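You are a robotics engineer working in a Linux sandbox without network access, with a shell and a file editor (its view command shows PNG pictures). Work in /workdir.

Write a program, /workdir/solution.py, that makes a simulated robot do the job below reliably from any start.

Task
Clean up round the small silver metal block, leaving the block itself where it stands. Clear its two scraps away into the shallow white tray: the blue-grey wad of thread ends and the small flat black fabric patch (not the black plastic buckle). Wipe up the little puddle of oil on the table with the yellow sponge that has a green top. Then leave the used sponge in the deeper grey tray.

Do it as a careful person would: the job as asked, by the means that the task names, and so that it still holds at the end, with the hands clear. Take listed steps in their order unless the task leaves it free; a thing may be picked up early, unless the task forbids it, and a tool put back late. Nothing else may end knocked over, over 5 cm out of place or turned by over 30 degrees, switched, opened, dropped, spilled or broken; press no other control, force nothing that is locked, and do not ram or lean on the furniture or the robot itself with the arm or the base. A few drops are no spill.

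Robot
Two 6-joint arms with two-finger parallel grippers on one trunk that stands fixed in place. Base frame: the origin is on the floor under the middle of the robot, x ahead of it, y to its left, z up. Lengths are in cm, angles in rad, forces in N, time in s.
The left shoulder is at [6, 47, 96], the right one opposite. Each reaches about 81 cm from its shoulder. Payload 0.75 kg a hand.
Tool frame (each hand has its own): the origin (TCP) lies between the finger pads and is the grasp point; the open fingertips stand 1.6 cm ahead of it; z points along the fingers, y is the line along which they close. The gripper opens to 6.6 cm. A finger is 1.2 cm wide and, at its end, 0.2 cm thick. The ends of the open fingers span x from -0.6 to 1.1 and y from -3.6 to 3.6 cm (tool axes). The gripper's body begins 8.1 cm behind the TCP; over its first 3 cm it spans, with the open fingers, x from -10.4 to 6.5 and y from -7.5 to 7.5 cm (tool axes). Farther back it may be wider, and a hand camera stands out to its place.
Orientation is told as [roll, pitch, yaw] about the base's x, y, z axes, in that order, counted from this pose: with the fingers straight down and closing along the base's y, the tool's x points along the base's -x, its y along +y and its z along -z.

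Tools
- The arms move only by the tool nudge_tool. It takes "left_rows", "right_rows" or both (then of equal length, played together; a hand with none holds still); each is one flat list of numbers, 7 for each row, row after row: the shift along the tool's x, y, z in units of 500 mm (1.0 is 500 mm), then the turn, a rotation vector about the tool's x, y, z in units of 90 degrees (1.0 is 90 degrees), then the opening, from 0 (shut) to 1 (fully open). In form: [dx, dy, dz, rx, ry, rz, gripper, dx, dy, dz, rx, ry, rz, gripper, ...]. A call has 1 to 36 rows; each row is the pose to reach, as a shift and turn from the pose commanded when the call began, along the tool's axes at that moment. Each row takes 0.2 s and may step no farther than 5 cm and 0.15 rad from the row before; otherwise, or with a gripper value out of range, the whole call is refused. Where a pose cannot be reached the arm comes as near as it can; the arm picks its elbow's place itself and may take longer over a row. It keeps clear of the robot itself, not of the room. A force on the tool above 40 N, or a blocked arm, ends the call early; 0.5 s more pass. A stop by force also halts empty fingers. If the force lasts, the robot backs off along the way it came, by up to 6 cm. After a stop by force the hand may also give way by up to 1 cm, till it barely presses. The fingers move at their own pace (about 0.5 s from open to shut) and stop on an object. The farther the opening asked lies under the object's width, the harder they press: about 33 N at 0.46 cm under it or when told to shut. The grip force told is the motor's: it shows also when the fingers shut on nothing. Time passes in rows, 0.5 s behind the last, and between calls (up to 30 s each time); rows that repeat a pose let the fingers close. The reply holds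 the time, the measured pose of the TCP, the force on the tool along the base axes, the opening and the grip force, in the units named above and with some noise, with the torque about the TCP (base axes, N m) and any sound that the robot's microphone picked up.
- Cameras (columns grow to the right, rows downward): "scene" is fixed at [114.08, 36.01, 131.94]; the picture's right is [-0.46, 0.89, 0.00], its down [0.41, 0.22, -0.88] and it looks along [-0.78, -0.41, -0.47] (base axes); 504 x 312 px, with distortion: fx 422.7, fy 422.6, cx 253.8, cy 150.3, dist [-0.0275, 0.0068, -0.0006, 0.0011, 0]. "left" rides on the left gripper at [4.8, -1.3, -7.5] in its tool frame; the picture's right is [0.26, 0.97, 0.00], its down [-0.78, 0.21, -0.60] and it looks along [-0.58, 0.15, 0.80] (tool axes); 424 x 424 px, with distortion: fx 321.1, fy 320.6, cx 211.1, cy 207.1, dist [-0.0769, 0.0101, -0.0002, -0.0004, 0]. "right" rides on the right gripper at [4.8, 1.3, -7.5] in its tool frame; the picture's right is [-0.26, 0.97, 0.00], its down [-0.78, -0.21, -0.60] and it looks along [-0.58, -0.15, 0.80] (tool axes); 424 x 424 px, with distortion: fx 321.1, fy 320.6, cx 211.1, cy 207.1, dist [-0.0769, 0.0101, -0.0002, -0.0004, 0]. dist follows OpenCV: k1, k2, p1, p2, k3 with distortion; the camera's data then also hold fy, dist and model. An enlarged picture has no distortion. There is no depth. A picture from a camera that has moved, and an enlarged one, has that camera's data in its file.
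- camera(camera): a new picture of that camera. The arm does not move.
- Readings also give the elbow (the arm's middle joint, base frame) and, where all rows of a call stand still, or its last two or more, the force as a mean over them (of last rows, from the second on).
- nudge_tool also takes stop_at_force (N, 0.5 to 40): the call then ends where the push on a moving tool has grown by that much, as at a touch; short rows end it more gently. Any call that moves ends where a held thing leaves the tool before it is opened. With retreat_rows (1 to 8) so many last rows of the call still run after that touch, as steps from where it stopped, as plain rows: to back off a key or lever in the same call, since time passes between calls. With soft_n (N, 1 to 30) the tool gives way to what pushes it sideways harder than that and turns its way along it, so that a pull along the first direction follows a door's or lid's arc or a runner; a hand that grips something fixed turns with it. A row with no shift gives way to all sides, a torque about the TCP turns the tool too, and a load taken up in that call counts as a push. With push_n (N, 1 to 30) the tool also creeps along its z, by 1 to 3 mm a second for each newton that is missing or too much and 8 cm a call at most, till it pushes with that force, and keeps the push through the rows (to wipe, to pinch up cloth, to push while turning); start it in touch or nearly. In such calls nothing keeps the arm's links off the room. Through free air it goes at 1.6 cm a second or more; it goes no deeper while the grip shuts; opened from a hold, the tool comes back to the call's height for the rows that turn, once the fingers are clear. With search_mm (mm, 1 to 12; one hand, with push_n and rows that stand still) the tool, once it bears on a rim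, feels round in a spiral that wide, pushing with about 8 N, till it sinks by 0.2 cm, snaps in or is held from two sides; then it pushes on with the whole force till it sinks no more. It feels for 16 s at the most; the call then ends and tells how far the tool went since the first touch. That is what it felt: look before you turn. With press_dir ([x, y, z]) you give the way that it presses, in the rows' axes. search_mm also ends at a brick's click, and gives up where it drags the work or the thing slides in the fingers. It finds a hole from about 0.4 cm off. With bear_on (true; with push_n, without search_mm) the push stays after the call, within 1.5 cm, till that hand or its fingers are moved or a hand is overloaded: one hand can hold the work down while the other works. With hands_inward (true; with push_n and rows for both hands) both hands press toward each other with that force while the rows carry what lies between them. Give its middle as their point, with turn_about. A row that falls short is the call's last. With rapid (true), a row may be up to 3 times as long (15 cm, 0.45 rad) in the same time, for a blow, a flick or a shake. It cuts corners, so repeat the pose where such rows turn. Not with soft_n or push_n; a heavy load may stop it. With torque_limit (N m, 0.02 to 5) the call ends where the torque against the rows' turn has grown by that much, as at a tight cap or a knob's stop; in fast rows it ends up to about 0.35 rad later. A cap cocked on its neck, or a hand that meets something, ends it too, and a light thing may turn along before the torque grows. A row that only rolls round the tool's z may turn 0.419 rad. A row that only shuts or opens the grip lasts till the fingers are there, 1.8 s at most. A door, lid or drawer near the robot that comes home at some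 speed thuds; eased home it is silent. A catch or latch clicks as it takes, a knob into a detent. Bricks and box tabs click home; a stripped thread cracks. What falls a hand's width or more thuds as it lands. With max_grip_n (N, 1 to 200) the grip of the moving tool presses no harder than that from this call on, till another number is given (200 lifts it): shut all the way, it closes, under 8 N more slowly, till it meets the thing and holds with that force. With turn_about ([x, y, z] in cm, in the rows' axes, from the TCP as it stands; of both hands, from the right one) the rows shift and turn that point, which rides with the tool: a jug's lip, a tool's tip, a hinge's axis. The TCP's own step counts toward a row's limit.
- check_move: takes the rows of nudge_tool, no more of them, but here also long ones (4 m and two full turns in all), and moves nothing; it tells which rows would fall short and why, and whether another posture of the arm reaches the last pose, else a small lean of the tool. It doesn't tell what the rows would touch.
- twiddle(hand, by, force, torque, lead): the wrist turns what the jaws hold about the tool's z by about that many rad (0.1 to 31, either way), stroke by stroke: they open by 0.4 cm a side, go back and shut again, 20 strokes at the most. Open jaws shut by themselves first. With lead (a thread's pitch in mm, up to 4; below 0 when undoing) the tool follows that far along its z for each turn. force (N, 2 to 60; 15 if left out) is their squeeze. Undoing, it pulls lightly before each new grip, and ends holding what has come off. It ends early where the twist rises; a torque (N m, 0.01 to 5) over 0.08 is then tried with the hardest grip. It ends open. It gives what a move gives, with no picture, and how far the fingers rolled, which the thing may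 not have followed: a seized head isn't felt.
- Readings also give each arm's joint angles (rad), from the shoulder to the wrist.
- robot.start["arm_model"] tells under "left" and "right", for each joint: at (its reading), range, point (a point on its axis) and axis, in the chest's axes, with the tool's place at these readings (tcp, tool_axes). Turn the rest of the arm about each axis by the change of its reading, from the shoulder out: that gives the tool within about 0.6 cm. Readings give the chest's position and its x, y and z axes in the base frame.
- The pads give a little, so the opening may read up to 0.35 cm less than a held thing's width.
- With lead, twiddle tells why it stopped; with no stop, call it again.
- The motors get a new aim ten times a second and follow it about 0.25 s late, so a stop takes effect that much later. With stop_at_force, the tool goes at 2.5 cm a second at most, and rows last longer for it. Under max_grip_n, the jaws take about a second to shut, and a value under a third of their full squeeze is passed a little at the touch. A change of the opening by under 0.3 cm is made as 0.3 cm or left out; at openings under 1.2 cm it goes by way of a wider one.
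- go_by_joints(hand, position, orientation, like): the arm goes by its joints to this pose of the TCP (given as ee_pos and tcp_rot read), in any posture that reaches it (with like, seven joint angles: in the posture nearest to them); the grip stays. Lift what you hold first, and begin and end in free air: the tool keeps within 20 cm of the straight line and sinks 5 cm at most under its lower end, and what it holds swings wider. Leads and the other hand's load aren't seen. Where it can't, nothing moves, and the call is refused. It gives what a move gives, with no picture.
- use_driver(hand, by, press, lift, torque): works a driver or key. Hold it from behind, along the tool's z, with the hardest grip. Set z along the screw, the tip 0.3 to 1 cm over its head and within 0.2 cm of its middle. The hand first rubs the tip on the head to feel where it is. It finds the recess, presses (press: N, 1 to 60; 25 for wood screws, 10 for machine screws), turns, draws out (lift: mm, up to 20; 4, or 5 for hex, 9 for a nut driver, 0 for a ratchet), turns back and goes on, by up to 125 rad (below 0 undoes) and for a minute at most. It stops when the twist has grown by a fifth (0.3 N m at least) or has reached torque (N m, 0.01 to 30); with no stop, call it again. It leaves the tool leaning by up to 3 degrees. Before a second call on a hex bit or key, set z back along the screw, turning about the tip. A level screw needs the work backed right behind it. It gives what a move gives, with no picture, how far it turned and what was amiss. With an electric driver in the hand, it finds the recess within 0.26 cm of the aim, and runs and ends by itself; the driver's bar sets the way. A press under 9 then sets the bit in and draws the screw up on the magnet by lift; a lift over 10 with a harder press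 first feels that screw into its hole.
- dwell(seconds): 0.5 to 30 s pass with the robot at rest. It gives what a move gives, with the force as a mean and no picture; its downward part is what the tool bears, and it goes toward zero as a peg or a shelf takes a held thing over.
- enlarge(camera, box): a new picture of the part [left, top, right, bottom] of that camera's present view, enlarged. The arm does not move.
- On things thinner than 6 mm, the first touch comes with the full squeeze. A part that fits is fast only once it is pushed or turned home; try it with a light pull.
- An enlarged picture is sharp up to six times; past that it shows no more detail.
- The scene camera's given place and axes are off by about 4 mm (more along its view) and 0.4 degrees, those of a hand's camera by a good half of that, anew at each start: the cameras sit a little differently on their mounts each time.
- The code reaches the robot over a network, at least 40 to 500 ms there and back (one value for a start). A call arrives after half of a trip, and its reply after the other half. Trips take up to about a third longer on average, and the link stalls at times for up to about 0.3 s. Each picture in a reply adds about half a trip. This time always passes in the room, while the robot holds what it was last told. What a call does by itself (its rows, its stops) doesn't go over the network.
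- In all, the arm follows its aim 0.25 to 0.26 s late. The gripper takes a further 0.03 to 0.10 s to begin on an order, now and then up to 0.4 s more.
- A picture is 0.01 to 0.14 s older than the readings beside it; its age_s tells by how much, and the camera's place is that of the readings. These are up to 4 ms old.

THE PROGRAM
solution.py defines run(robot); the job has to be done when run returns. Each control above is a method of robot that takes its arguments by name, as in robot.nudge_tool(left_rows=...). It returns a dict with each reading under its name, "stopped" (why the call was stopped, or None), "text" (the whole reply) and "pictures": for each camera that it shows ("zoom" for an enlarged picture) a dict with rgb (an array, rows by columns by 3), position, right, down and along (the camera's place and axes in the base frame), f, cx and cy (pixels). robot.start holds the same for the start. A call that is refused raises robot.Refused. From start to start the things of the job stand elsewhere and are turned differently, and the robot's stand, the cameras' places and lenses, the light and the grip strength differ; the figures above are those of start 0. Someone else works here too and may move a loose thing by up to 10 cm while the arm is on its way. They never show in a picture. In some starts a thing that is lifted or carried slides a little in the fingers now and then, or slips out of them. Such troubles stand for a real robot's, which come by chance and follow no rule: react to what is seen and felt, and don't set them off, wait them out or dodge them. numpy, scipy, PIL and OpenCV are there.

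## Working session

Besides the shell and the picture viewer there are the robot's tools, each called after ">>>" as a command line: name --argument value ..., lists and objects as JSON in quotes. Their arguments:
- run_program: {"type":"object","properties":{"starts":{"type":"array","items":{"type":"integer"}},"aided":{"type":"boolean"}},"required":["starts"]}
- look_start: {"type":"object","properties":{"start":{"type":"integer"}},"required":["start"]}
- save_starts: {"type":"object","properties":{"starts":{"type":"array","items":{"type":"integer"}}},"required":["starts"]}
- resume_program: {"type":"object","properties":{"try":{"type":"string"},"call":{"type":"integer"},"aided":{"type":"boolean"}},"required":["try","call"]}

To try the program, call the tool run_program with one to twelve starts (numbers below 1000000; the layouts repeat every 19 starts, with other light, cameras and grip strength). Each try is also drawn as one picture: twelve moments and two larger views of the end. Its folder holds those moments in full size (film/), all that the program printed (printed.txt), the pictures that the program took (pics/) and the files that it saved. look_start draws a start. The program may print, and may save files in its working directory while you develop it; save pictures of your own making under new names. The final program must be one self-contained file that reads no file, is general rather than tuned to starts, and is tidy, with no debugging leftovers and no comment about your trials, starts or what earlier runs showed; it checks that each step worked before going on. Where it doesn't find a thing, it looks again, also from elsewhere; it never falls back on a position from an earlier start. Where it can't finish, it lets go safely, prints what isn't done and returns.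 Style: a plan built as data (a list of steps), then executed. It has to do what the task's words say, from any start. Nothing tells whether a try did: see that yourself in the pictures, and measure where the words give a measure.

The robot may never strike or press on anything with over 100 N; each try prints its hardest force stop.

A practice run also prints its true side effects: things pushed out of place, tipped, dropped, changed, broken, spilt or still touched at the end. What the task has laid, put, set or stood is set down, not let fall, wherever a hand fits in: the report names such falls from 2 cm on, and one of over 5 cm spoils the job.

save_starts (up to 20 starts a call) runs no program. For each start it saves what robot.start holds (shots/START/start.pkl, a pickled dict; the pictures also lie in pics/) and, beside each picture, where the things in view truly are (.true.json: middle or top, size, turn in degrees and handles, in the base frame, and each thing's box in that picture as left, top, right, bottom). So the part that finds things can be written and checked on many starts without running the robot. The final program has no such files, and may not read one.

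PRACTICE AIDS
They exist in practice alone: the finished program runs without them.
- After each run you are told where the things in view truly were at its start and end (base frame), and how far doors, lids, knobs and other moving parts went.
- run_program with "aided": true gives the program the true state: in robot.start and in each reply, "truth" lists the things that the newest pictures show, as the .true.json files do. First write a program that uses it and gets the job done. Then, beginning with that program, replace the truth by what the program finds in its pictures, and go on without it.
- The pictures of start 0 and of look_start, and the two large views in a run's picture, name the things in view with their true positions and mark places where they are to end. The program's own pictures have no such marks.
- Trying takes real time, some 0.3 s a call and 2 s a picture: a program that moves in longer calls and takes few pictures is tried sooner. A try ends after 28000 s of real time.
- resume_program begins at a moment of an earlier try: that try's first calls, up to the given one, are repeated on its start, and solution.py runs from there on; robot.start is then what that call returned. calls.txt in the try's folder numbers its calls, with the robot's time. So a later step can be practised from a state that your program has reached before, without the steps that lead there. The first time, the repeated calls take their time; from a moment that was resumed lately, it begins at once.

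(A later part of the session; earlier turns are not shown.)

View /tmp/s.png

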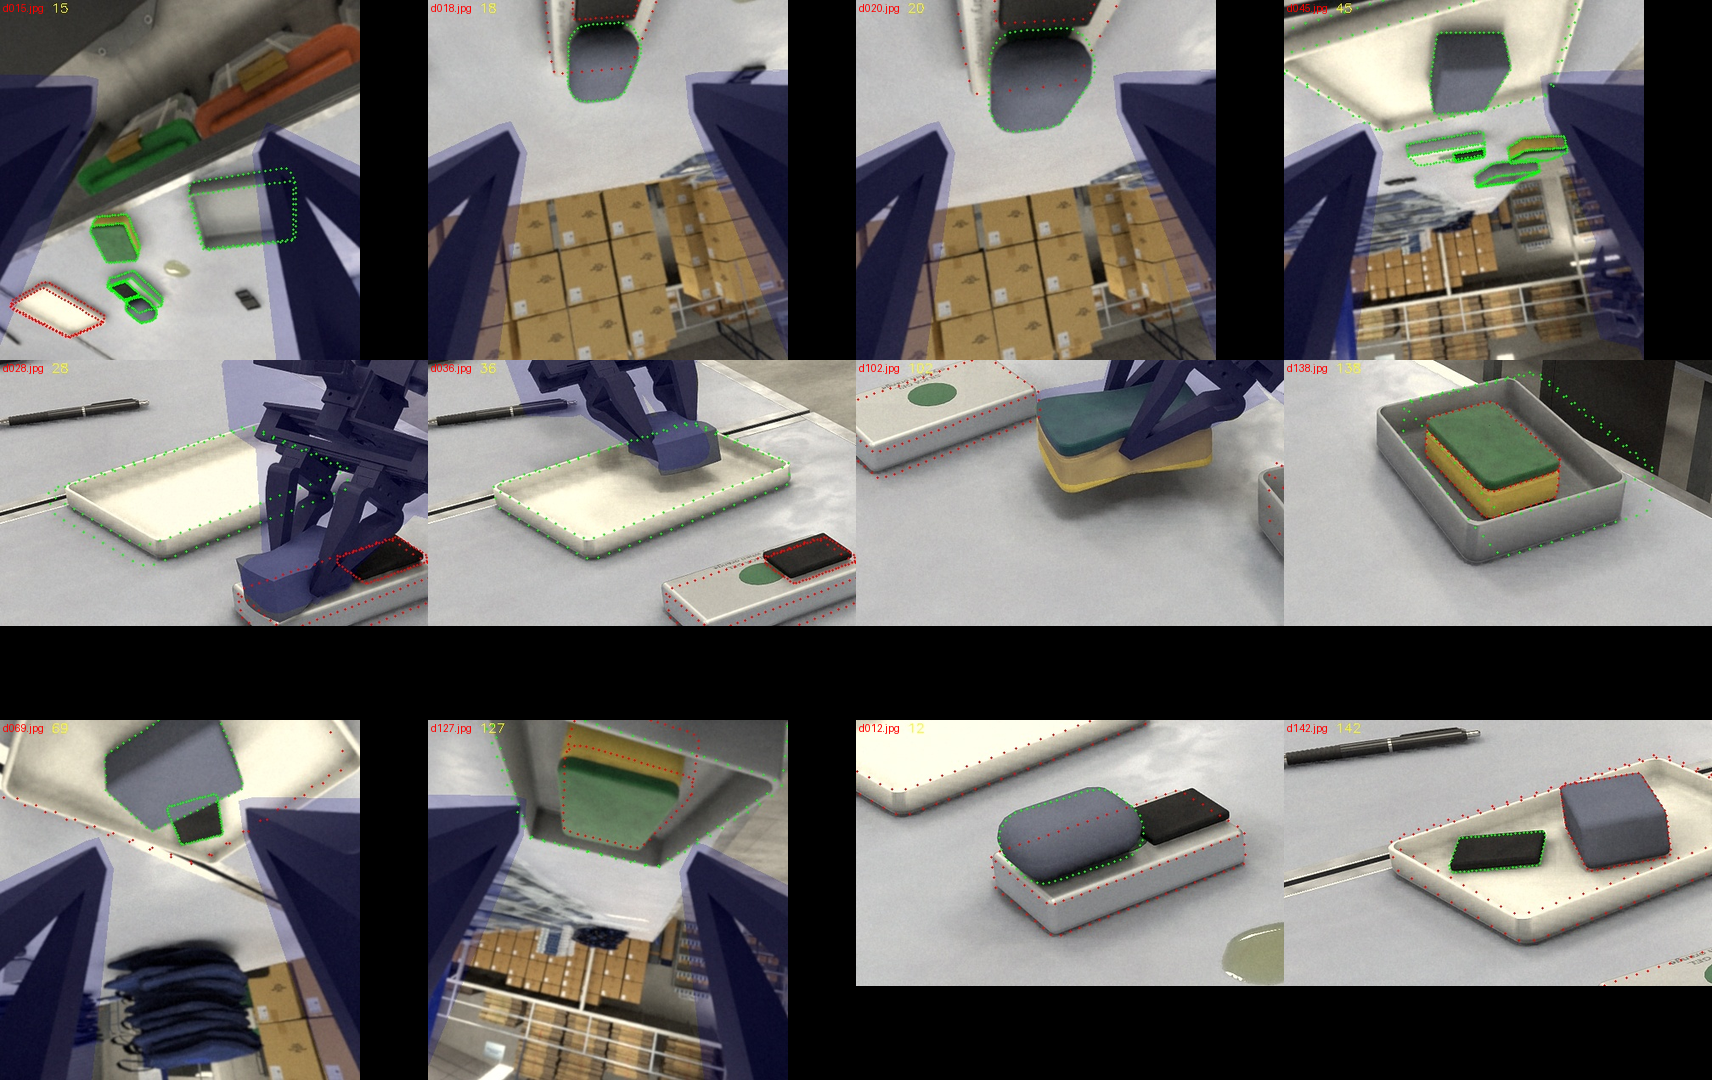

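```bash
cd /workdir && wc -l src/*.py dev/wrap.py && cat src/a_head.py src/b_things.py src/c_shot.py
```

```text
   77 src/a_head.py
   67 src/b_things.py
  201 src/c_shot.py
   68 src/d_kin.py
  172 src/e_world.py
  154 src/f_eyes.py
  142 src/g_arm.py
  204 src/h_choose.py
  302 src/i_job.py
   82 dev/wrap.py
 1469 total
"""Clear two scraps off a metal block, wipe up a puddle of oil and put the sponge away.

The things are found by fitting their outlines in the pictures.  One Kalman filter holds their places
together with the errors of the cameras and of the arms' readings, so that every look through a hand's
camera also tells where that hand truly is.  Lengths are in cm and angles in rad, in the base frame.
"""
from collections import namedtuple
from itertools import product

import cv2
import numpy as np
from scipy.spatial.transform import Rotation

DEG = np.pi / 180
UP = np.array([0.0, 0.0, 1.0])
TABLE = 80.0                                # height of the table top
WORK_AREA = ((38.0, 82.0), (-52.0, 48.0))   # the part of it that is searched, in x and y
TRAY_FLOOR = 0.3
OPEN = 6.6                                  # widest opening of a gripper


class Trouble(Exception):
    """A step did not work out."""


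# ---------------------------------------------------------------- geometry

def turn(rotvec):
    return Rotation.from_rotvec(rotvec).as_matrix()


def turn_between(start, end):
    return Rotation.from_matrix(end @ start.T).as_rotvec()


def wrap(angle, period=2 * np.pi):
    return (angle + period / 2) % period - period / 2


def heading(angle):
    return np.array([np.cos(angle), np.sin(angle), 0.0])


def skew(v):
    return np.cross(np.eye(3), v)


def ring(length, width, radius, z):
    """Points round a rectangle with rounded corners."""
    points = []
    for k, (sx, sy) in enumerate([(1, 1), (-1, 1), (-1, -1), (1, -1)]):
        for angle in np.linspace(k, k + 1, 5) * np.pi / 2:
            points.append([sx * (length / 2 - radius), sy * (width / 2 - radius), z] + radius * heading(angle))
    return np.array(points)


def slab(length, width, bottom, top, radius, bevel):
    """Points on a box with rounded corners and edges."""
    rings = []
    for angle in np.linspace(0, np.pi / 2, 5):
        inset, rise = bevel * (1 - np.cos(angle)), bevel * (1 - np.sin(angle))
        rings += [ring(length - 2 * inset, width - 2 * inset, max(radius - inset, 0.01), z)
                  for z in (bottom + rise, top - rise)]
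    return np.vstack(rings)


def placed(points, pose):
    """A thing's own points in the base frame; a pose is x, y, height of the underside, yaw."""
    return points @ turn(pose[3] * UP).T + pose[:3]


def outside(points, pose, size):
    """How far points lie outside the footprint of a thing; below zero inside it."""
    local = np.abs(((np.asarray(points)[..., :3] - pose[:3]) @ turn(pose[3] * UP))[..., :2]) - np.array(size[:2]) / 2
    return np.linalg.norm(np.maximum(local, 0), axis=-1) + np.minimum(local.max(-1), 0)


# ---------------------------------------------------------------- how the things look

# Ranges of log brightness, log red/green and log blue/green, each counted from the table's.
COLOURS = {
    'white': ((-0.35, 0.50), (0.01, 0.08), (-0.16, -0.05)),
    'grey': ((-0.90, -0.12), (-0.02, 0.03), (-0.07, 0.00)),
    'silver': ((-0.60, 0.25), (-0.02, 0.05), (-0.10, -0.01)),
    'black': ((-4.00, -1.00), (-0.05, 0.06), (-0.12, 0.03)),
    'blue': ((-1.50, -0.30), (-0.07, 0.01), (0.07, 0.30)),
    'green': ((-1.60, -0.10), (-0.70, -0.14), (-0.70, -0.14)),
    'yellow': ((-1.30, -0.10), (0.05, 0.25), (-1.30, -0.42)),
    'oil': ((-0.55, -0.02), (-0.04, 0.05), (-0.36, -0.12)),
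}
COLOUR_SLACK = (0.1, 0.02, 0.02)
PALE = ('white', 'grey', 'silver')

# An edge is the outline of some points, inside which a mix of red, green and blue is higher than outside.
# Its side is +1 where only the part facing the camera shows, -1 for the far part and 0 for all of it.
Edge = namedtuple('Edge', 'points mix side')
Kind = namedtuple('Kind', 'size body edges colour spots hidden_by slack')
BRIGHT, DARK, DULL = (1.5, 1.0, 0.0), (-1.5, -1.0, 0.0), (2.0, 0.0, -3.2)


def solid(size, radius, bevel, mix, colour, hidden_by, slack):
    body = slab(size[0], size[1], 0, size[2], radius, bevel)
    spots = ring(size[0] * 0.6, size[1] * 0.6, size[1] * 0.25, size[2])
    return Kind(size, body, [Edge(body, mix, 0)], colour, spots, hidden_by, slack)


def tray(size, mix, colour):
    kind = solid(size, 1.0, 0.2, mix, colour, ('black', 'blue', 'green', 'yellow'), 0.12)
    rim = [Edge(ring(size[0] - 0.15, size[1] - 0.15, 1.0, size[2] - 0.1), BRIGHT, 1),
           Edge(ring(size[0] - 0.7, size[1] - 0.7, 0.7, size[2] - 0.1), DARK, -1)]
    return kind._replace(edges=rim + kind.edges)


def sponge():
    kind = solid((9.5, 6.5, 3.2), 0.8, 0.2, (0.0, 2.0, -2.6), 'green', (), 0.05)
    return kind._replace(edges=kind.edges + [Edge(slab(9.5, 6.5, 2.35, 3.2, 0.8, 0.2), (-2.6, 2.0, 0.0), 1)])


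def block():
    kind = solid((12.0, 7.0, 2.2), 0.4, 0.3, DULL, 'silver', ('black', 'blue', 'green'), 0.12)
    return kind._replace(edges=kind.edges + [Edge(ring(11.9, 6.9, 0.3, 2.0), BRIGHT, 1)], spots=ring(11, 6, 0.3, 2.2))


KINDS = {
    'sponge': sponge(),
    'block': block(),
    'white tray': tray((19.0, 15.0, 1.8), (8.0, 0.0, -6.5), 'white'),
    'grey tray': tray((16.0, 13.0, 3.5), DULL, 'grey'),
    'wad': solid((7.0, 5.0, 3.0), 1.5, 1.33, (-0.8, -0.8, 0.0), 'blue', (), 0.08),
    'patch': solid((5.0, 4.0, 0.6), 0.2, 0.2, (-0.3, -0.3, -0.3), 'black', ('blue',), 0.04),
}
SQUEEZED_WAD = solid((7.0, 4.9, 3.0), 0.3, 0.25, (-0.8, -0.8, 0.0), 'blue', (), 0.15)

# The outline of an open finger, and convex parts that wrap the hand, in the tool frame.
FINGER = np.array([(0.9, 3.31, 1.72), (-0.07, 3.26, 1.61), (2.42, 5.91, -5.22), (-2.24, 3.81, -4.99)])
FINGERS = Kind(None, FINGER, [Edge(FINGER * [1, side, 1], (-0.3, -0.3, -0.3), 0) for side in (1, -1)],
               'black', None, (), 0.03)
FINGER_COVER = np.array([(x, y, 1.9) for x in (-0.25, 1.1) for y in (3.15, 3.6)]
                        + [(x, y, -6.5) for x in (-3.0, 2.8) for y in (3.3, 7.0)])
HAND_COVER = np.array([(x, y, z) for x, y, z in
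                       [(4, 8, -7), (4, -8, -7), (-3, 8, -7), (-3, -8, -7), (7, 3, -7), (7, -3, -7),
                        (-11, 3, -9), (-11, -3, -9), (5, 5, -23), (5, -5, -23), (-7, 5, -23), (-7, -5, -23)]], float)


# ---------------------------------------------------------------- pictures

# What a fit tells: the thing's shift and turn from a pose, their covariance, and how much of it matched.
Sighting = namedtuple('Sighting', 'pose offset covariance quality seen')


class Shot:
    """An undistorted picture, with its colours counted from the table's, seen from a given place."""

    def __init__(self, picture, camera, position, axes, robot_parts, things):
        self.camera, self.position, self.axes = camera, position, axes
        self.focal = np.array([picture['f'], picture.get('fy', picture['f'])])
        self.centre = np.array([picture['cx'], picture['cy']])
        rgb = picture['rgb']
        if 'dist' in picture:
            lens = np.array([[self.focal[0], 0, self.centre[0]], [0, self.focal[1], self.centre[1]], [0, 0, 1]])
            rgb = cv2.undistort(rgb, lens, np.array(picture['dist'], float))
        self.height, self.width = rgb.shape[:2]
        self.hidden = self.covered(robot_parts)
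        rgb = rgb.astype(np.float32)
        smooth = cv2.GaussianBlur(rgb, (0, 0), 1.0) + 8
        table = self.table_colour(smooth, self.hidden | self.covered(things))
        self.rgb = rgb / (table - 8)
        log = np.log(smooth / table)
        self.tones = np.dstack([log.mean(2), log[..., 0] - log[..., 1], log[..., 2] - log[..., 1]])
        self.maps = {}

    def table_colour(self, rgb, taken):
        """The table is the bluest of the bright things in the work area."""
        area = self.covered([np.array([[x, y, TABLE] for x in np.linspace(*WORK_AREA[0], 30)
                                       for y in np.linspace(*WORK_AREA[1], 60)])]) > taken
        pixels = rgb[area] if area.sum() > 500 else rgb.reshape(-1, 3)
        pixels = pixels[pixels[:, 1] > 0.65 * np.percentile(pixels[:, 1], 90)]
        blueness = pixels[:, 2] / pixels[:, 0]
        return np.median(pixels[blueness >= np.percentile(blueness, 60)], axis=0)

    def depth(self, points):
        return (points - self.position) @ self.axes[:, 2]

    def project(self, points):
        local = (points - self.position) @ self.axes
        return self.centre + self.focal * local[..., :2] / np.maximum(local[..., 2:], 0.3)

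    def scale(self, point):
        """Pixels per cm at a point."""
        return self.focal[0] / max(self.depth(point), 3.0)

    def covered(self, bodies):
        """Mask of convex bodies, each given by its points."""
        mask = np.zeros((self.height, self.width), np.uint8)
        for points in bodies:
            points = points[self.depth(points) > 0.5]
            if len(points) > 2:
                corners = np.clip(self.project(points), -2e4, 2e4).round().astype(np.int32)
                cv2.fillConvexPoly(mask, cv2.convexHull(corners), 1)
        return mask

    def likeness(self, colour):
        if colour not in self.maps:
            low, high = np.array(COLOURS[colour], np.float32).T
            excess = (self.tones - np.clip(self.tones, low, high)) / np.float32(COLOUR_SLACK)
            self.maps[colour] = np.exp(-0.5 * (excess ** 2).sum(2))
        return self.maps[colour]

    def feature(self, mix, blur):
        key = (mix, round(blur, 1))
        if key not in self.maps:
            self.maps[key] = cv2.GaussianBlur(self.rgb @ np.float32(mix), (0, 0), key[1])
        return self.maps[key]

    def clear(self, kind):
        """Mask of where neither the robot nor other things stand in the way of a kind of thing."""
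        if kind.hidden_by not in self.maps:
            blocked = self.hidden.copy()
            for colour in kind.hidden_by:
                blocked |= cv2.morphologyEx(np.uint8(self.likeness(colour) > 0.6), cv2.MORPH_OPEN, np.ones((3, 3)))
            clear = 1 - cv2.dilate(blocked, np.ones((5, 5))).astype(np.float32)
            clear[:3] = clear[-3:] = clear[:, :3] = clear[:, -3:] = 0
            self.maps[kind.hidden_by] = clear
        return self.maps[kind.hidden_by]

    @staticmethod
    def sample(image, pixels):
        flat = np.float32(pixels).reshape(-1, pixels.shape[-2], 2)
        return cv2.remap(image, flat, None, cv2.INTER_LINEAR).reshape(pixels.shape[:-1])

    def outline(self, points, side, count):
        """Evenly spread points on the outline of a convex body, with their outward normals in the picture."""
        pixels = self.project(points)
        order = cv2.convexHull(np.float32(pixels), returnPoints=False)[:, 0]
        order = np.append(order, order[0])
        steps = np.diff(pixels[order], axis=0)
        lengths = np.linalg.norm(steps, axis=1) + 1e-9
        ends = np.cumsum(lengths)
        at = (np.arange(count) + 0.5) / count * ends[-1]
        part = np.searchsorted(ends, at)
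        rest = (ends[part] - at) / lengths[part]
        first, second = points[order[part]], points[order[part + 1]]
        share = rest * self.depth(second) / (rest * self.depth(second) + (1 - rest) * self.depth(first))
        spots = second + share[:, None] * (first - second)
        normals = steps[part, ::-1] * [1, -1] / lengths[part, None]
        keep = self.depth(spots) > 2.0
        if side:
            outward = np.cross(second - first, UP)
            outward *= np.sign(np.sum(outward * (spots - points.mean(0)), 1))[:, None]
            view = (self.position - spots) / np.linalg.norm(self.position - spots, axis=1)[:, None]
            keep &= side * np.sum(outward * view, 1) > 0.08 * np.linalg.norm(outward, axis=1)
        return spots[keep], normals[keep]

    def share_in_view(self, kind, pose):
        body = placed(kind.body, pose)
        if self.depth(body).min() < 1.0:
            return 0.0
        return self.sample(self.clear(kind), self.project(self.outline(body, 0, 48)[0][None])).sum() / 48

    def colour_share(self, kind, pixels):
        weight = self.sample(self.clear(kind), pixels)
        return (weight * self.sample(self.likeness(kind.colour), pixels)).sum(1) / (weight.sum(1) + 1)

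    def search(self, kind, centre, plane, radius, step, yaws):
        """The best score (about 0 to 1) and pose of a thing, on a grid of places in a plane through a centre."""
        line = np.arange(-round(radius / step), round(radius / step) + 1) * step
        shifts = np.stack(np.meshgrid(line, line), -1).reshape(-1, 1, 2) @ plane
        gap = float(np.clip(0.4 * step * self.scale(centre), 1.2, 8.0))
        best = (-1.0, np.append(centre, yaws[0]))
        for yaw in yaws:
            pose = np.append(centre, yaw)
            if self.depth(placed(kind.body, pose)).min() < 2.0:
                continue
            matched, seen, total = 0.0, 0.0, 0
            for edge in kind.edges:
                spots, normals = self.outline(placed(edge.points, pose), edge.side, 48)
                if len(spots):
                    pixels = self.project(spots + shifts)
                    image, weight = self.feature(edge.mix, 0.6 * gap), self.sample(self.clear(kind), pixels)
                    rise = self.sample(image, pixels - gap * normals) - self.sample(image, pixels + gap * normals)
                    matched += (weight * np.tanh(rise / 0.25)).sum(1)
                    seen += weight.sum(1)
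                    total += len(spots)
            within = self.colour_share(kind, self.project(placed(kind.spots, pose) + shifts))
            score = matched / (0.7 * seen + 0.3 * total + 1e-6) * (0.25 + 0.75 * within)
            if kind.colour not in PALE:
                spots, normals = self.outline(placed(kind.body, pose), 0, 24)
                score *= 1 - 0.8 * self.colour_share(kind, self.project(spots + shifts) + self.scale(centre) * normals)
            if score.max() > best[0]:
                best = (score.max(), pose + np.append(shifts[score.argmax()], 0))
        return best

    def edge_points(self, kind, position, axes, reach):
        """Points of a thing's edges, their normals and where the picture shows each; also the share in view."""
        found, total, seen = [], 0, 0
        along = np.arange(-reach - 1.5, reach + 1.6, 0.5)
        for edge in kind.edges:
            spots, normals = self.outline(edge.points @ axes.T + position, edge.side, 120)
            total += len(spots)
            if len(spots):
                keep = self.sample(self.clear(kind), self.project(spots)) > 0.9
                spots, normals = spots[keep], normals[keep]
            if not len(spots):
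                continue
            seen += len(spots)
            pixels = self.project(spots)
            profile = self.sample(self.feature(edge.mix, 0.8), pixels[:, None] + along[:, None] * normals[:, None])
            rise = profile[:, :-4] - profile[:, 4:]
            peak = np.argmax(rise * np.exp(-0.5 * (along[2:-2] / reach) ** 2), 1).clip(1, rise.shape[1] - 2)
            before, top, after = (rise[np.arange(len(spots)), peak + k] for k in (-1, 0, 1))
            fine = np.clip(0.5 * (before - after) / np.minimum(before - 2 * top + after, -1e-6), -1, 1)
            shown = pixels + (along[2:-2][peak] + 0.5 * fine)[:, None] * normals
            found.append(np.hstack([spots, normals, shown])[top > 0.08])
        found = np.vstack(found + [np.zeros((0, 7))])
        return found[:, :3], found[:, 3:5], found[:, 5:], seen, total

    def fit(self, kind, pose):
        """Fit a thing's edges in all six degrees of freedom, starting from a pose."""
        scale = self.scale(pose[:3])
        noise = np.hypot(0.4, kind.slack * scale)
        prior = np.diag(1 / np.array([3, 3, 1.0, 3 * DEG, 3 * DEG, 20 * DEG]) ** 2)
        offset = np.zeros(6)
        for span in (0.7, 0.6, 0.45, 0.3, 0.3, 0.2, 0.15, 0.15):
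            reach = max(2.0, span * scale)
            position, axes = pose[:3] + offset[:3], turn(offset[3:]) @ turn(pose[3] * UP)
            spots, normals, shown, seen, total = self.edge_points(kind, position, axes, reach)
            if len(spots) < 12:
                return None
            pixels = self.project(spots)
            miss = np.sum((shown - pixels) * normals, 1)
            slope = np.stack([np.sum((self.project(spots + 0.01 * d) - pixels) * normals, 1) / 0.01
                              for d in np.eye(3)], 1)
            slope = np.hstack([slope, np.cross(spots - position, slope)])
            change = np.zeros(6)
            for _ in range(4):
                rest = miss - slope @ change
                weight = 1 / (1 + (rest / max(noise, 0.3 * reach)) ** 2) * 16 / total / noise ** 2
                information = slope.T @ (weight[:, None] * slope)
                change = np.linalg.solve(information + prior, slope.T @ (weight * miss) - prior @ offset)
            offset = offset + change
        covariance = np.linalg.inv(information + 0.02 * prior)
        offset = covariance @ (information + prior) @ offset
        return Sighting(pose, offset, covariance, np.sum(np.abs(rest) < 2 * noise) / seen, seen / total)
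```

```bash
cd /workdir && cat src/d_kin.py src/e_world.py src/f_eyes.py
```

```text
# ---------------------------------------------------------------- kinematics

SHOULDERS = {'left': np.array([6.0, 47.0, 96.0]), 'right': np.array([6.0, -47.0, 96.0])}
UPPER_ARM, FOREARM, HAND = 30.594, 30.0, 20.0


def about_y(angle):
    c, s = np.cos(angle), np.sin(angle)
    return np.array([[c, 0, s], [0, 1, 0], [-s, 0, c]])


def about_z(angle):
    c, s = np.cos(angle), np.sin(angle)
    return np.array([[c, -s, 0], [s, c, 0], [0, 0, 1]])


def leaning(azimuth, tilt):
    """Tool axes with the fingers closing level and pointing down, but leaning out toward an azimuth."""
    return about_z(azimuth) @ about_y(np.pi - tilt)


def elbow_and_wrist(hand, joints):
    plane = about_z(joints[0])
    elbow = SHOULDERS[hand] + UPPER_ARM * plane @ about_y(joints[1])[:, 2]
    return elbow, elbow + FOREARM * plane @ about_y(joints[1] + joints[2])[:, 2]


def forward(hand, joints):
    """Tool position and axes for the joints: swing, shoulder, elbow, forearm roll, wrist bend and spin."""
    swing, shoulder, elbow, roll, bend, spin = joints
    axes = about_z(swing) @ about_y(shoulder + elbow) @ about_z(roll) @ about_y(bend) @ about_z(spin)
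    return elbow_and_wrist(hand, joints)[1] + HAND * axes[:, 2], axes


def inverse(hand, position, axes):
    """The joints for a tool pose, with the elbow up; a pose out of reach gives a straight arm."""
    wrist = position - HAND * axes[:, 2] - SHOULDERS[hand]
    reach, slope = np.linalg.norm(wrist), np.arctan2(np.hypot(wrist[0], wrist[1]), wrist[2])
    swing = np.arctan2(wrist[1], wrist[0])
    shoulder = slope - np.arccos(min(1, (UPPER_ARM ** 2 + reach ** 2 - FOREARM ** 2) / (2 * UPPER_ARM * reach)))
    forearm = slope + np.arccos(min(1, (FOREARM ** 2 + reach ** 2 - UPPER_ARM ** 2) / (2 * FOREARM * reach)))
    rest = (about_z(swing) @ about_y(forearm)).T @ axes
    return np.array([swing, shoulder, forearm - shoulder, np.arctan2(rest[1, 2], rest[0, 2]),
                     np.arccos(np.clip(rest[2, 2], -1, 1)), np.arctan2(rest[2, 1], -rest[2, 0])])


def strain(joints):
    """How awkward a posture is: below 1 it is clear of a straight arm, a straight wrist and the joints' ends."""
    _, shoulder, elbow, roll, bend, spin = joints
    return max(0.0, (0.85 - elbow) / 0.5, (elbow - 2.4) / 0.35, (0.65 - bend) / 0.4, (bend - 1.8) / 0.25,
               (abs(roll) - 1.8) / 0.7, (abs(spin) - 2.3) / 0.5, (shoulder - 1.2) / 0.17)


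def read_pose(reply, hand):
    axes = Rotation.from_euler('xyz', reply[hand + '_tcp_rot']).as_matrix() @ about_y(np.pi)
    return np.array(reply[hand + '_ee_pos'], float), axes


def picture_pose(picture):
    axes = Rotation.from_matrix(np.column_stack([picture['right'], picture['down'], picture['along']]))
    return np.array(picture['position'], float), axes.as_matrix()


def displaced(pose, error):
    """A position and axes after a shift and a turn."""
    return pose[0] + error[:3], turn(error[3:]) @ pose[1]


# ---------------------------------------------------------------- what is known

SCENE_ERROR = np.array([0.5] * 3 + [0.4 * DEG] * 3)
MOUNT_ERROR = np.array([0.22] * 3 + [0.25 * DEG] * 3)
JOINT_ERROR = np.array([1.2, 1.5, 1.8, 2.0, 2.2, 2.5]) * DEG
DRIFT_ERROR = np.array([0.3] * 3 + [0.5 * DEG] * 3)     # what the joints' errors leave unexplained
DRIFT_LENGTH = 60.0                                     # travel over which the drift changes
FIT_ERROR = np.array([0.03] * 3 + [0.3 * DEG] * 3)
SURPRISE = 30.0                                         # squared Mahalanobis distance that is not believed


class World:
    """A Kalman filter over the poses of the things and the errors of the cameras and the arms."""

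    def __init__(self, start):
        self.mean, self.covariance, self.slots = np.zeros(0), np.zeros((0, 0)), {}
        self.kinds = dict(KINDS)
        self.lying = set()
        self.held = {}
        self.joints, self.opening = {}, {}
        self.mounts = {'scene': picture_pose(start['pictures']['scene'])}
        self.reset('scene', 0, SCENE_ERROR)
        for hand in SHOULDERS:
            (tool, tool_axes), (lens, lens_axes) = read_pose(start, hand), picture_pose(start['pictures'][hand])
            self.mounts[hand] = (lens - tool) @ tool_axes, tool_axes.T @ lens_axes
            self.joints[hand] = inverse(hand, tool, tool_axes)
            self.reset(hand + ' mount', 0, MOUNT_ERROR)
            self.reset(hand + ' joints', 0, JOINT_ERROR)
            self.reset(hand + ' drift', 0, DRIFT_ERROR)
        self.note(start)

    def __getitem__(self, name):
        return self.mean[self.slots[name]]

    def reset(self, name, value, spread):
        if name not in self.slots:
            self.slots[name] = len(self.mean) + np.arange(len(spread))
            self.mean = np.pad(self.mean, (0, len(spread)))
            self.covariance = np.pad(self.covariance, (0, len(spread)))
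        slots = self.slots[name]
        self.mean[slots] = value
        self.covariance[slots] = self.covariance[:, slots] = 0
        self.loosen(name, spread)

    def loosen(self, name, spread):
        self.covariance[self.slots[name], self.slots[name]] += np.square(spread)

    def lay(self, name, pose, spread, height_spread=0.04):
        """Note that a thing lies about at a pose."""
        self.reset(name, pose, [spread, spread, height_spread, min(0.15 * spread, 0.5)])
        self.lying.add(name)

    def note(self, reply):
        """Take in the readings after a move."""
        for hand in SHOULDERS:
            before, now = forward(hand, self.joints[hand]), read_pose(reply, hand)
            travel = np.linalg.norm(now[0] - before[0]) + HAND * np.linalg.norm(turn_between(before[1], now[1]))
            kept, slots = np.exp(-travel / DRIFT_LENGTH), self.slots[hand + ' drift']
            self.mean[slots] *= kept
            self.covariance[slots] *= kept
            self.covariance[:, slots] *= kept
            self.loosen(hand + ' drift', DRIFT_ERROR * np.sqrt(1 - kept ** 2))
            self.joints[hand], self.opening[hand] = inverse(hand, *now), reply[hand + '_grip_width']

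    def tool(self, hand, joints=None):
        """Where a tool truly is, at the present readings or at others."""
        joints = self.joints[hand] if joints is None else joints
        return displaced(forward(hand, joints + self[hand + ' joints']), self[hand + ' drift'])

    def joints_for(self, hand, position, axes):
        """The readings at which a tool truly has a pose."""
        return inverse(hand, *displaced((position, axes), -self[hand + ' drift'])) - self[hand + ' joints']

    def lens(self, camera):
        if camera == 'scene':
            return displaced(self.mounts[camera], self[camera])
        (tool, tool_axes), (lens, axes) = self.tool(camera), displaced(self.mounts[camera], self[camera + ' mount'])
        return tool + tool_axes @ lens, tool_axes @ axes

    def body(self, name):
        return placed(self.kinds[name].body, self[name])

    def robot_parts(self, camera):
        """Convex bodies that wrap the arms and what they hold."""
        parts, cube = [], slab(9, 9, -4.5, 4.5, 2, 2)
        for hand in SHOULDERS:
            position, axes = self.tool(hand)
            finger = FINGER_COVER - [0, (OPEN - self.opening[hand]) / 2, 0]
            own = [finger, finger * [1, -1, 1]] + ([self.held[hand]] if hand in self.held else [])
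            if hand != camera:
                elbow, wrist = elbow_and_wrist(hand, self.joints[hand])
                parts += [np.vstack([cube + elbow, cube + end]) for end in (wrist, SHOULDERS[hand])]
                own.append(HAND_COVER)
            parts += [points @ axes.T + position for points in own]
        return parts

    def support(self, point, but=None):
        """Height of the surface on which a thing at a point would lie."""
        for name, height in (('block', KINDS['block'].size[2]), ('white tray', TRAY_FLOOR), ('grey tray', TRAY_FLOOR)):
            if name != but and name in self.lying and outside(point, self[name], KINDS[name].size) < 0:
                return TABLE + height
        return TABLE

    def ground(self, points, margin, but=()):
        """Height of the tallest thing within a margin of each of some points."""
        heights = np.full(points.shape[:-1], TABLE)
        for name in self.lying - set(but):
            pose, size = self[name], self.kinds[name].size
            away = outside(points, pose, size)
            top = np.where(away < -0.6 - margin, TRAY_FLOOR, size[2]) if 'tray' in name else size[2]
            heights = np.where(away < margin, np.maximum(heights, pose[2] + top), heights)
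        return heights

    def linearised(self, predict, names):
        value = predict()
        slope = np.zeros((len(value), len(self.mean)))
        for slot in np.concatenate([self.slots[name] for name in names]):
            self.mean[slot] += 1e-5
            slope[:, slot] = (predict() - value) / 1e-5
            self.mean[slot] -= 1e-5
        return value, slope

    def update(self, predict, names, measured, noise):
        """Take in a measurement, unless it is too surprising."""
        prior = self.mean.copy()
        for _ in range(2):
            value, slope = self.linearised(predict, names)
            news = measured - value - slope @ (prior - self.mean)
            spread = slope @ self.covariance @ slope.T + noise
            gain = np.linalg.solve(spread, slope @ self.covariance).T
            self.mean = prior + gain @ news
        if news @ np.linalg.solve(spread, news) > SURPRISE:
            self.mean = prior
            return False
        self.covariance -= gain @ spread @ gain.T
        return True

    def seeming(self, shot, name, pose):
        """A function that tells how far from a pose a thing should seem in a shot, and the states it rests on."""
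        def predict():
            (lens, axes), thing = self.lens(shot.camera), self[name]
            seen = shot.axes @ axes.T
            return np.append(shot.position + seen @ (thing[:3] - lens) - pose[:3],
                             turn_between(about_z(pose[3]), seen @ about_z(thing[3])))
        errors = [''] if shot.camera == 'scene' else [' mount', ' joints', ' drift']
        return predict, [name] + [shot.camera + error for error in errors]

    def doubt(self, shot, name):
        """Covariance of where a thing should seem to be in a shot."""
        slope = self.linearised(*self.seeming(shot, name, self[name]))[1]
        return slope @ self.covariance @ slope.T

    def observe(self, shot, name, sighting):
        believed = self.update(*self.seeming(shot, name, sighting.pose), sighting.offset,
                               sighting.covariance + np.diag(FIT_ERROR ** 2))
        shot.position, shot.axes = self.lens(shot.camera)
        return believed

    def calibrate_mount(self, hand, picture):
        """Learn how a hand's camera sits from where it sees its own open fingers."""
        shot = Shot(picture, hand, *self.lens(hand), [], [])
        shot.position, shot.axes = self.mounts[hand]
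        sighting = shot.fit(FINGERS, np.zeros(4))
        if sighting is None or sighting.quality < 0.6:
            return False

        def predict():
            lens, axes = displaced(self.mounts[hand], self[hand + ' mount'])
            return np.append(shot.position - shot.axes @ axes.T @ lens, turn_between(axes, shot.axes))
        return self.update(predict, [hand + ' mount'], sighting.offset, sighting.covariance)


# ---------------------------------------------------------------- looking

LEVEL = np.eye(3)[:2]
MIDDLE = np.append(np.mean(WORK_AREA, axis=1), TABLE)
EVERYWHERE = 56.0       # radius of a search that takes in the whole work area
NEARBY = 14.0           # radius of a search for a thing that was moved or dropped
SCRAPS = ('wad', 'patch')
CARRIED = SCRAPS + ('sponge',)
OIL_GRID = 0.15


def same_place(pose, other, distance, angle):
    return np.linalg.norm(pose[:2] - other[:2]) < distance and abs(wrap(pose[3] - other[3], np.pi)) < angle


class Eyes:
    """Takes pictures, finds things in them and keeps the world up to date."""

    def __init__(self, robot, world):
        self.robot, self.world = robot, world

    def shot(self, camera, picture):
        world = self.world
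        return Shot(picture, camera, *world.lens(camera), world.robot_parts(camera),
                    [world.body(name) for name in world.lying])

    def take(self, camera):
        return self.shot(camera, self.robot.camera(camera=camera)['pictures'][camera])

    def zoom(self, point, radius):
        """An enlarged picture of the scene round a point."""
        whole = self.shot('scene', self.robot.start['pictures']['scene'])
        size = np.array([whole.width, whole.height])
        half = size * min(0.5, max(radius * whole.scale(point[:3]) / whole.width, 0.09))
        middle = np.clip(whole.project(point[:3]), half, size - half)
        box = [int(value) for value in np.append(middle - half, middle + half)]
        return self.shot('scene', self.robot.enlarge(camera='scene', box=box)['pictures']['zoom'])

    def closer(self, shot, point, radius):
        return self.zoom(point, radius) if shot.camera == 'scene' else shot

    def match(self, shot, name, score, pose, quality=0.55, seen=0.3):
        """The sighting that a search's result leads to, if it is a good one."""
        sighting = shot.fit(self.world.kinds[name], pose) if score > 0.25 else None
        return sighting if sighting and sighting.quality > quality and sighting.seen > seen else None

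    def track(self, shot, name, wanted=True):
        """Whether a shot shows a thing about where it is thought to be; a mere landmark has to show clearly."""
        world = self.world
        kind, pose = world.kinds[name], world[name]
        least_radius, quality, seen = (2.5, 0.55, 0.15) if wanted else (1.0, 0.7, 0.3)
        if shot.share_in_view(kind, pose) < seen:
            return False
        across = np.linalg.svd((pose[:3] - shot.position)[None])[2][1:]
        doubt = world.doubt(shot, name)
        radius = np.clip(3 * np.sqrt(np.linalg.eigvalsh(across @ doubt[:3, :3] @ across.T)[-1]), least_radius, 8.0)
        turns = np.arange(1, 2 + min(int(np.sqrt(doubt[5, 5]) / (2.5 * DEG)), 10)) * 6 * DEG
        yaws = pose[3] + np.concatenate([[0], turns, -turns])
        score, pose = shot.search(kind, pose[:3], across, radius, max(0.25, radius / 14), yaws)
        sighting = self.match(shot, name, score, pose, quality, seen)
        if sighting is None:
            return False
        world.loosen(name, [0.03, 0.03, 0, 0.2 * DEG])
        if world.observe(shot, name, sighting):
            return True
        world.loosen(name, [1.0, 1.0, 0.05, 10 * DEG])
        return world.observe(shot, name, sighting)

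    def look(self, hand, name=None):
        """Learn where a hand is from what its camera shows, and tell whether it shows one thing in its place."""
        shot = self.take(hand)
        for other in KINDS:
            if other != name and other in self.world.lying:
                self.track(shot, other, wanted=False)
        return name in self.world.lying and self.track(shot, name)

    def candidates(self, shot, name, centre, radius):
        """Scores and poses of the places round a centre where a shot may show a thing, the best first."""
        world, kind, found = self.world, self.world.kinds[name], []
        tile = 14.0 if shot.camera == 'scene' and radius > NEARBY else 7.0
        line = np.arange(-np.ceil(radius / tile - 0.5), np.ceil(radius / tile - 0.5) + 1) * tile
        yaws = np.arange(0, 180, 15 if kind.size[0] < 9 else 7.5) * DEG
        standing = [] if name in CARRIED else world.lying - {name, *CARRIED}
        (near, far), (right, left) = WORK_AREA
        for middle in (np.array([centre[0] + x, centre[1] + y, TABLE]) for x in line for y in line):
            if not (near - 3 < middle[0] < far + 3 and right - 3 < middle[1] < left + 3):
                continue
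            if shot.covered([middle + slab(tile, tile, 0, 1, 0.1, 0.1)]).any():
                score, pose = shot.search(kind, middle, LEVEL, tile / 2, 0.7, yaws)
                pose = self.rested(shot, name, pose)
                if same_place(pose, np.append(centre[:3], 0), radius, np.pi) and all(
                        outside(pose, world[other], KINDS[other].size) > 2 for other in standing):
                    found.append((score, pose))
        return sorted(found, key=lambda candidate: -candidate[0])

    def rested(self, shot, name, pose):
        """A pose on the table, moved along the line of sight onto whatever stands in that line."""
        if name in CARRIED:
            middle = pose[:3] + self.world.kinds[name].size[2] / 2 * UP
            sight = (shot.position - middle) / (shot.position - middle)[2]
            for height in (KINDS['block'].size[2], TRAY_FLOOR):
                if self.world.support(pose[:3] + height * sight) >= TABLE + height:
                    return pose + np.append(height * sight, 0)
        return pose

    def adopt(self, shot, name, pose):
        """Whether a shot shows a thing near a pose; if that is a new place, it replaces what was known."""
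        world, kind = self.world, self.world.kinds[name]
        pose = shot.search(kind, pose[:3], LEVEL, 3.0, 0.4, np.arange(0, 180, 6) * DEG)[1]
        if name in world.lying and same_place(pose, world[name], 0.8, 8 * DEG) and self.track(shot, name):
            return True
        yaws = pose[3] + np.arange(-4, 5, 2) * DEG
        sighting = self.match(shot, name, *shot.search(kind, pose[:3], LEVEL, 0.8, 0.2, yaws))
        if sighting is not None:
            world.lay(name, sighting.pose, 4.0)
        return sighting is not None and world.observe(shot, name, sighting)

    def find(self, shot, name, centre, radius):
        """Look for a thing round a centre in a wide picture, and make sure of it in a close one."""
        return any(self.adopt(self.closer(shot, pose, 8 + KINDS[name].size[0] / 2), name, pose)
                   for score, pose in self.candidates(shot, name, centre, radius)[:3] if score > 0.3)

    def find_again(self, name):
        """Whether the scene shows a thing in its place or near it."""
        pose = self.world[name]
        return self.find(self.zoom(pose, NEARBY + KINDS[name].size[0] / 2), name, pose, NEARBY)

    def find_block(self, shot):
        """The block is what looks most like it and has the two scraps on it or close by."""
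        scraps = [self.candidates(shot, name, MIDDLE, EVERYWHERE) for name in SCRAPS]

        def rating(candidate):
            return candidate[0] + sum(max((score * np.exp(-(np.linalg.norm((pose - candidate[1])[:2]) / 15) ** 2)
                                           for score, pose in found), default=0) for found in scraps)
        best = sorted(self.candidates(shot, 'block', MIDDLE, EVERYWHERE), key=rating)[-1:]
        return any(self.adopt(self.closer(shot, pose, 16), 'block', pose) for _, pose in best)

    def bare(self, shot, points):
        """Which of some points of the table a shot shows, with nothing in the way."""
        things = [placed(self.world.kinds[name].body * [1.1, 1.1, 1.05], self.world[name]) for name in self.world.lying]
        return shot.sample(np.float32(1 - (shot.hidden | shot.covered(things))), shot.project(points)) > 0.9

    def oil(self, shot, centre, radius):
        """The points of the oiliest stretch of table round a centre."""
        line = np.arange(-radius, radius + 0.01, OIL_GRID)
        grid = np.stack(np.meshgrid(centre[0] + line, centre[1] + line, [TABLE]), -1)[:, :, 0]
        pixels = shot.project(grid)
        oily = np.uint8(self.bare(shot, grid) & (shot.sample(shot.likeness('oil'), pixels) > 0.5))
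        count, labels = cv2.connectedComponents(cv2.morphologyEx(oily, cv2.MORPH_OPEN, np.ones((2, 2))))
        tint = np.minimum(shot.sample(shot.tones[..., 2].copy(), pixels), 0)
        weights = np.bincount(labels.ravel(), tint.ravel() ** 4)
        return grid[labels == (1 + np.argmax(weights[1:]) if count > 1 else -1)]
```

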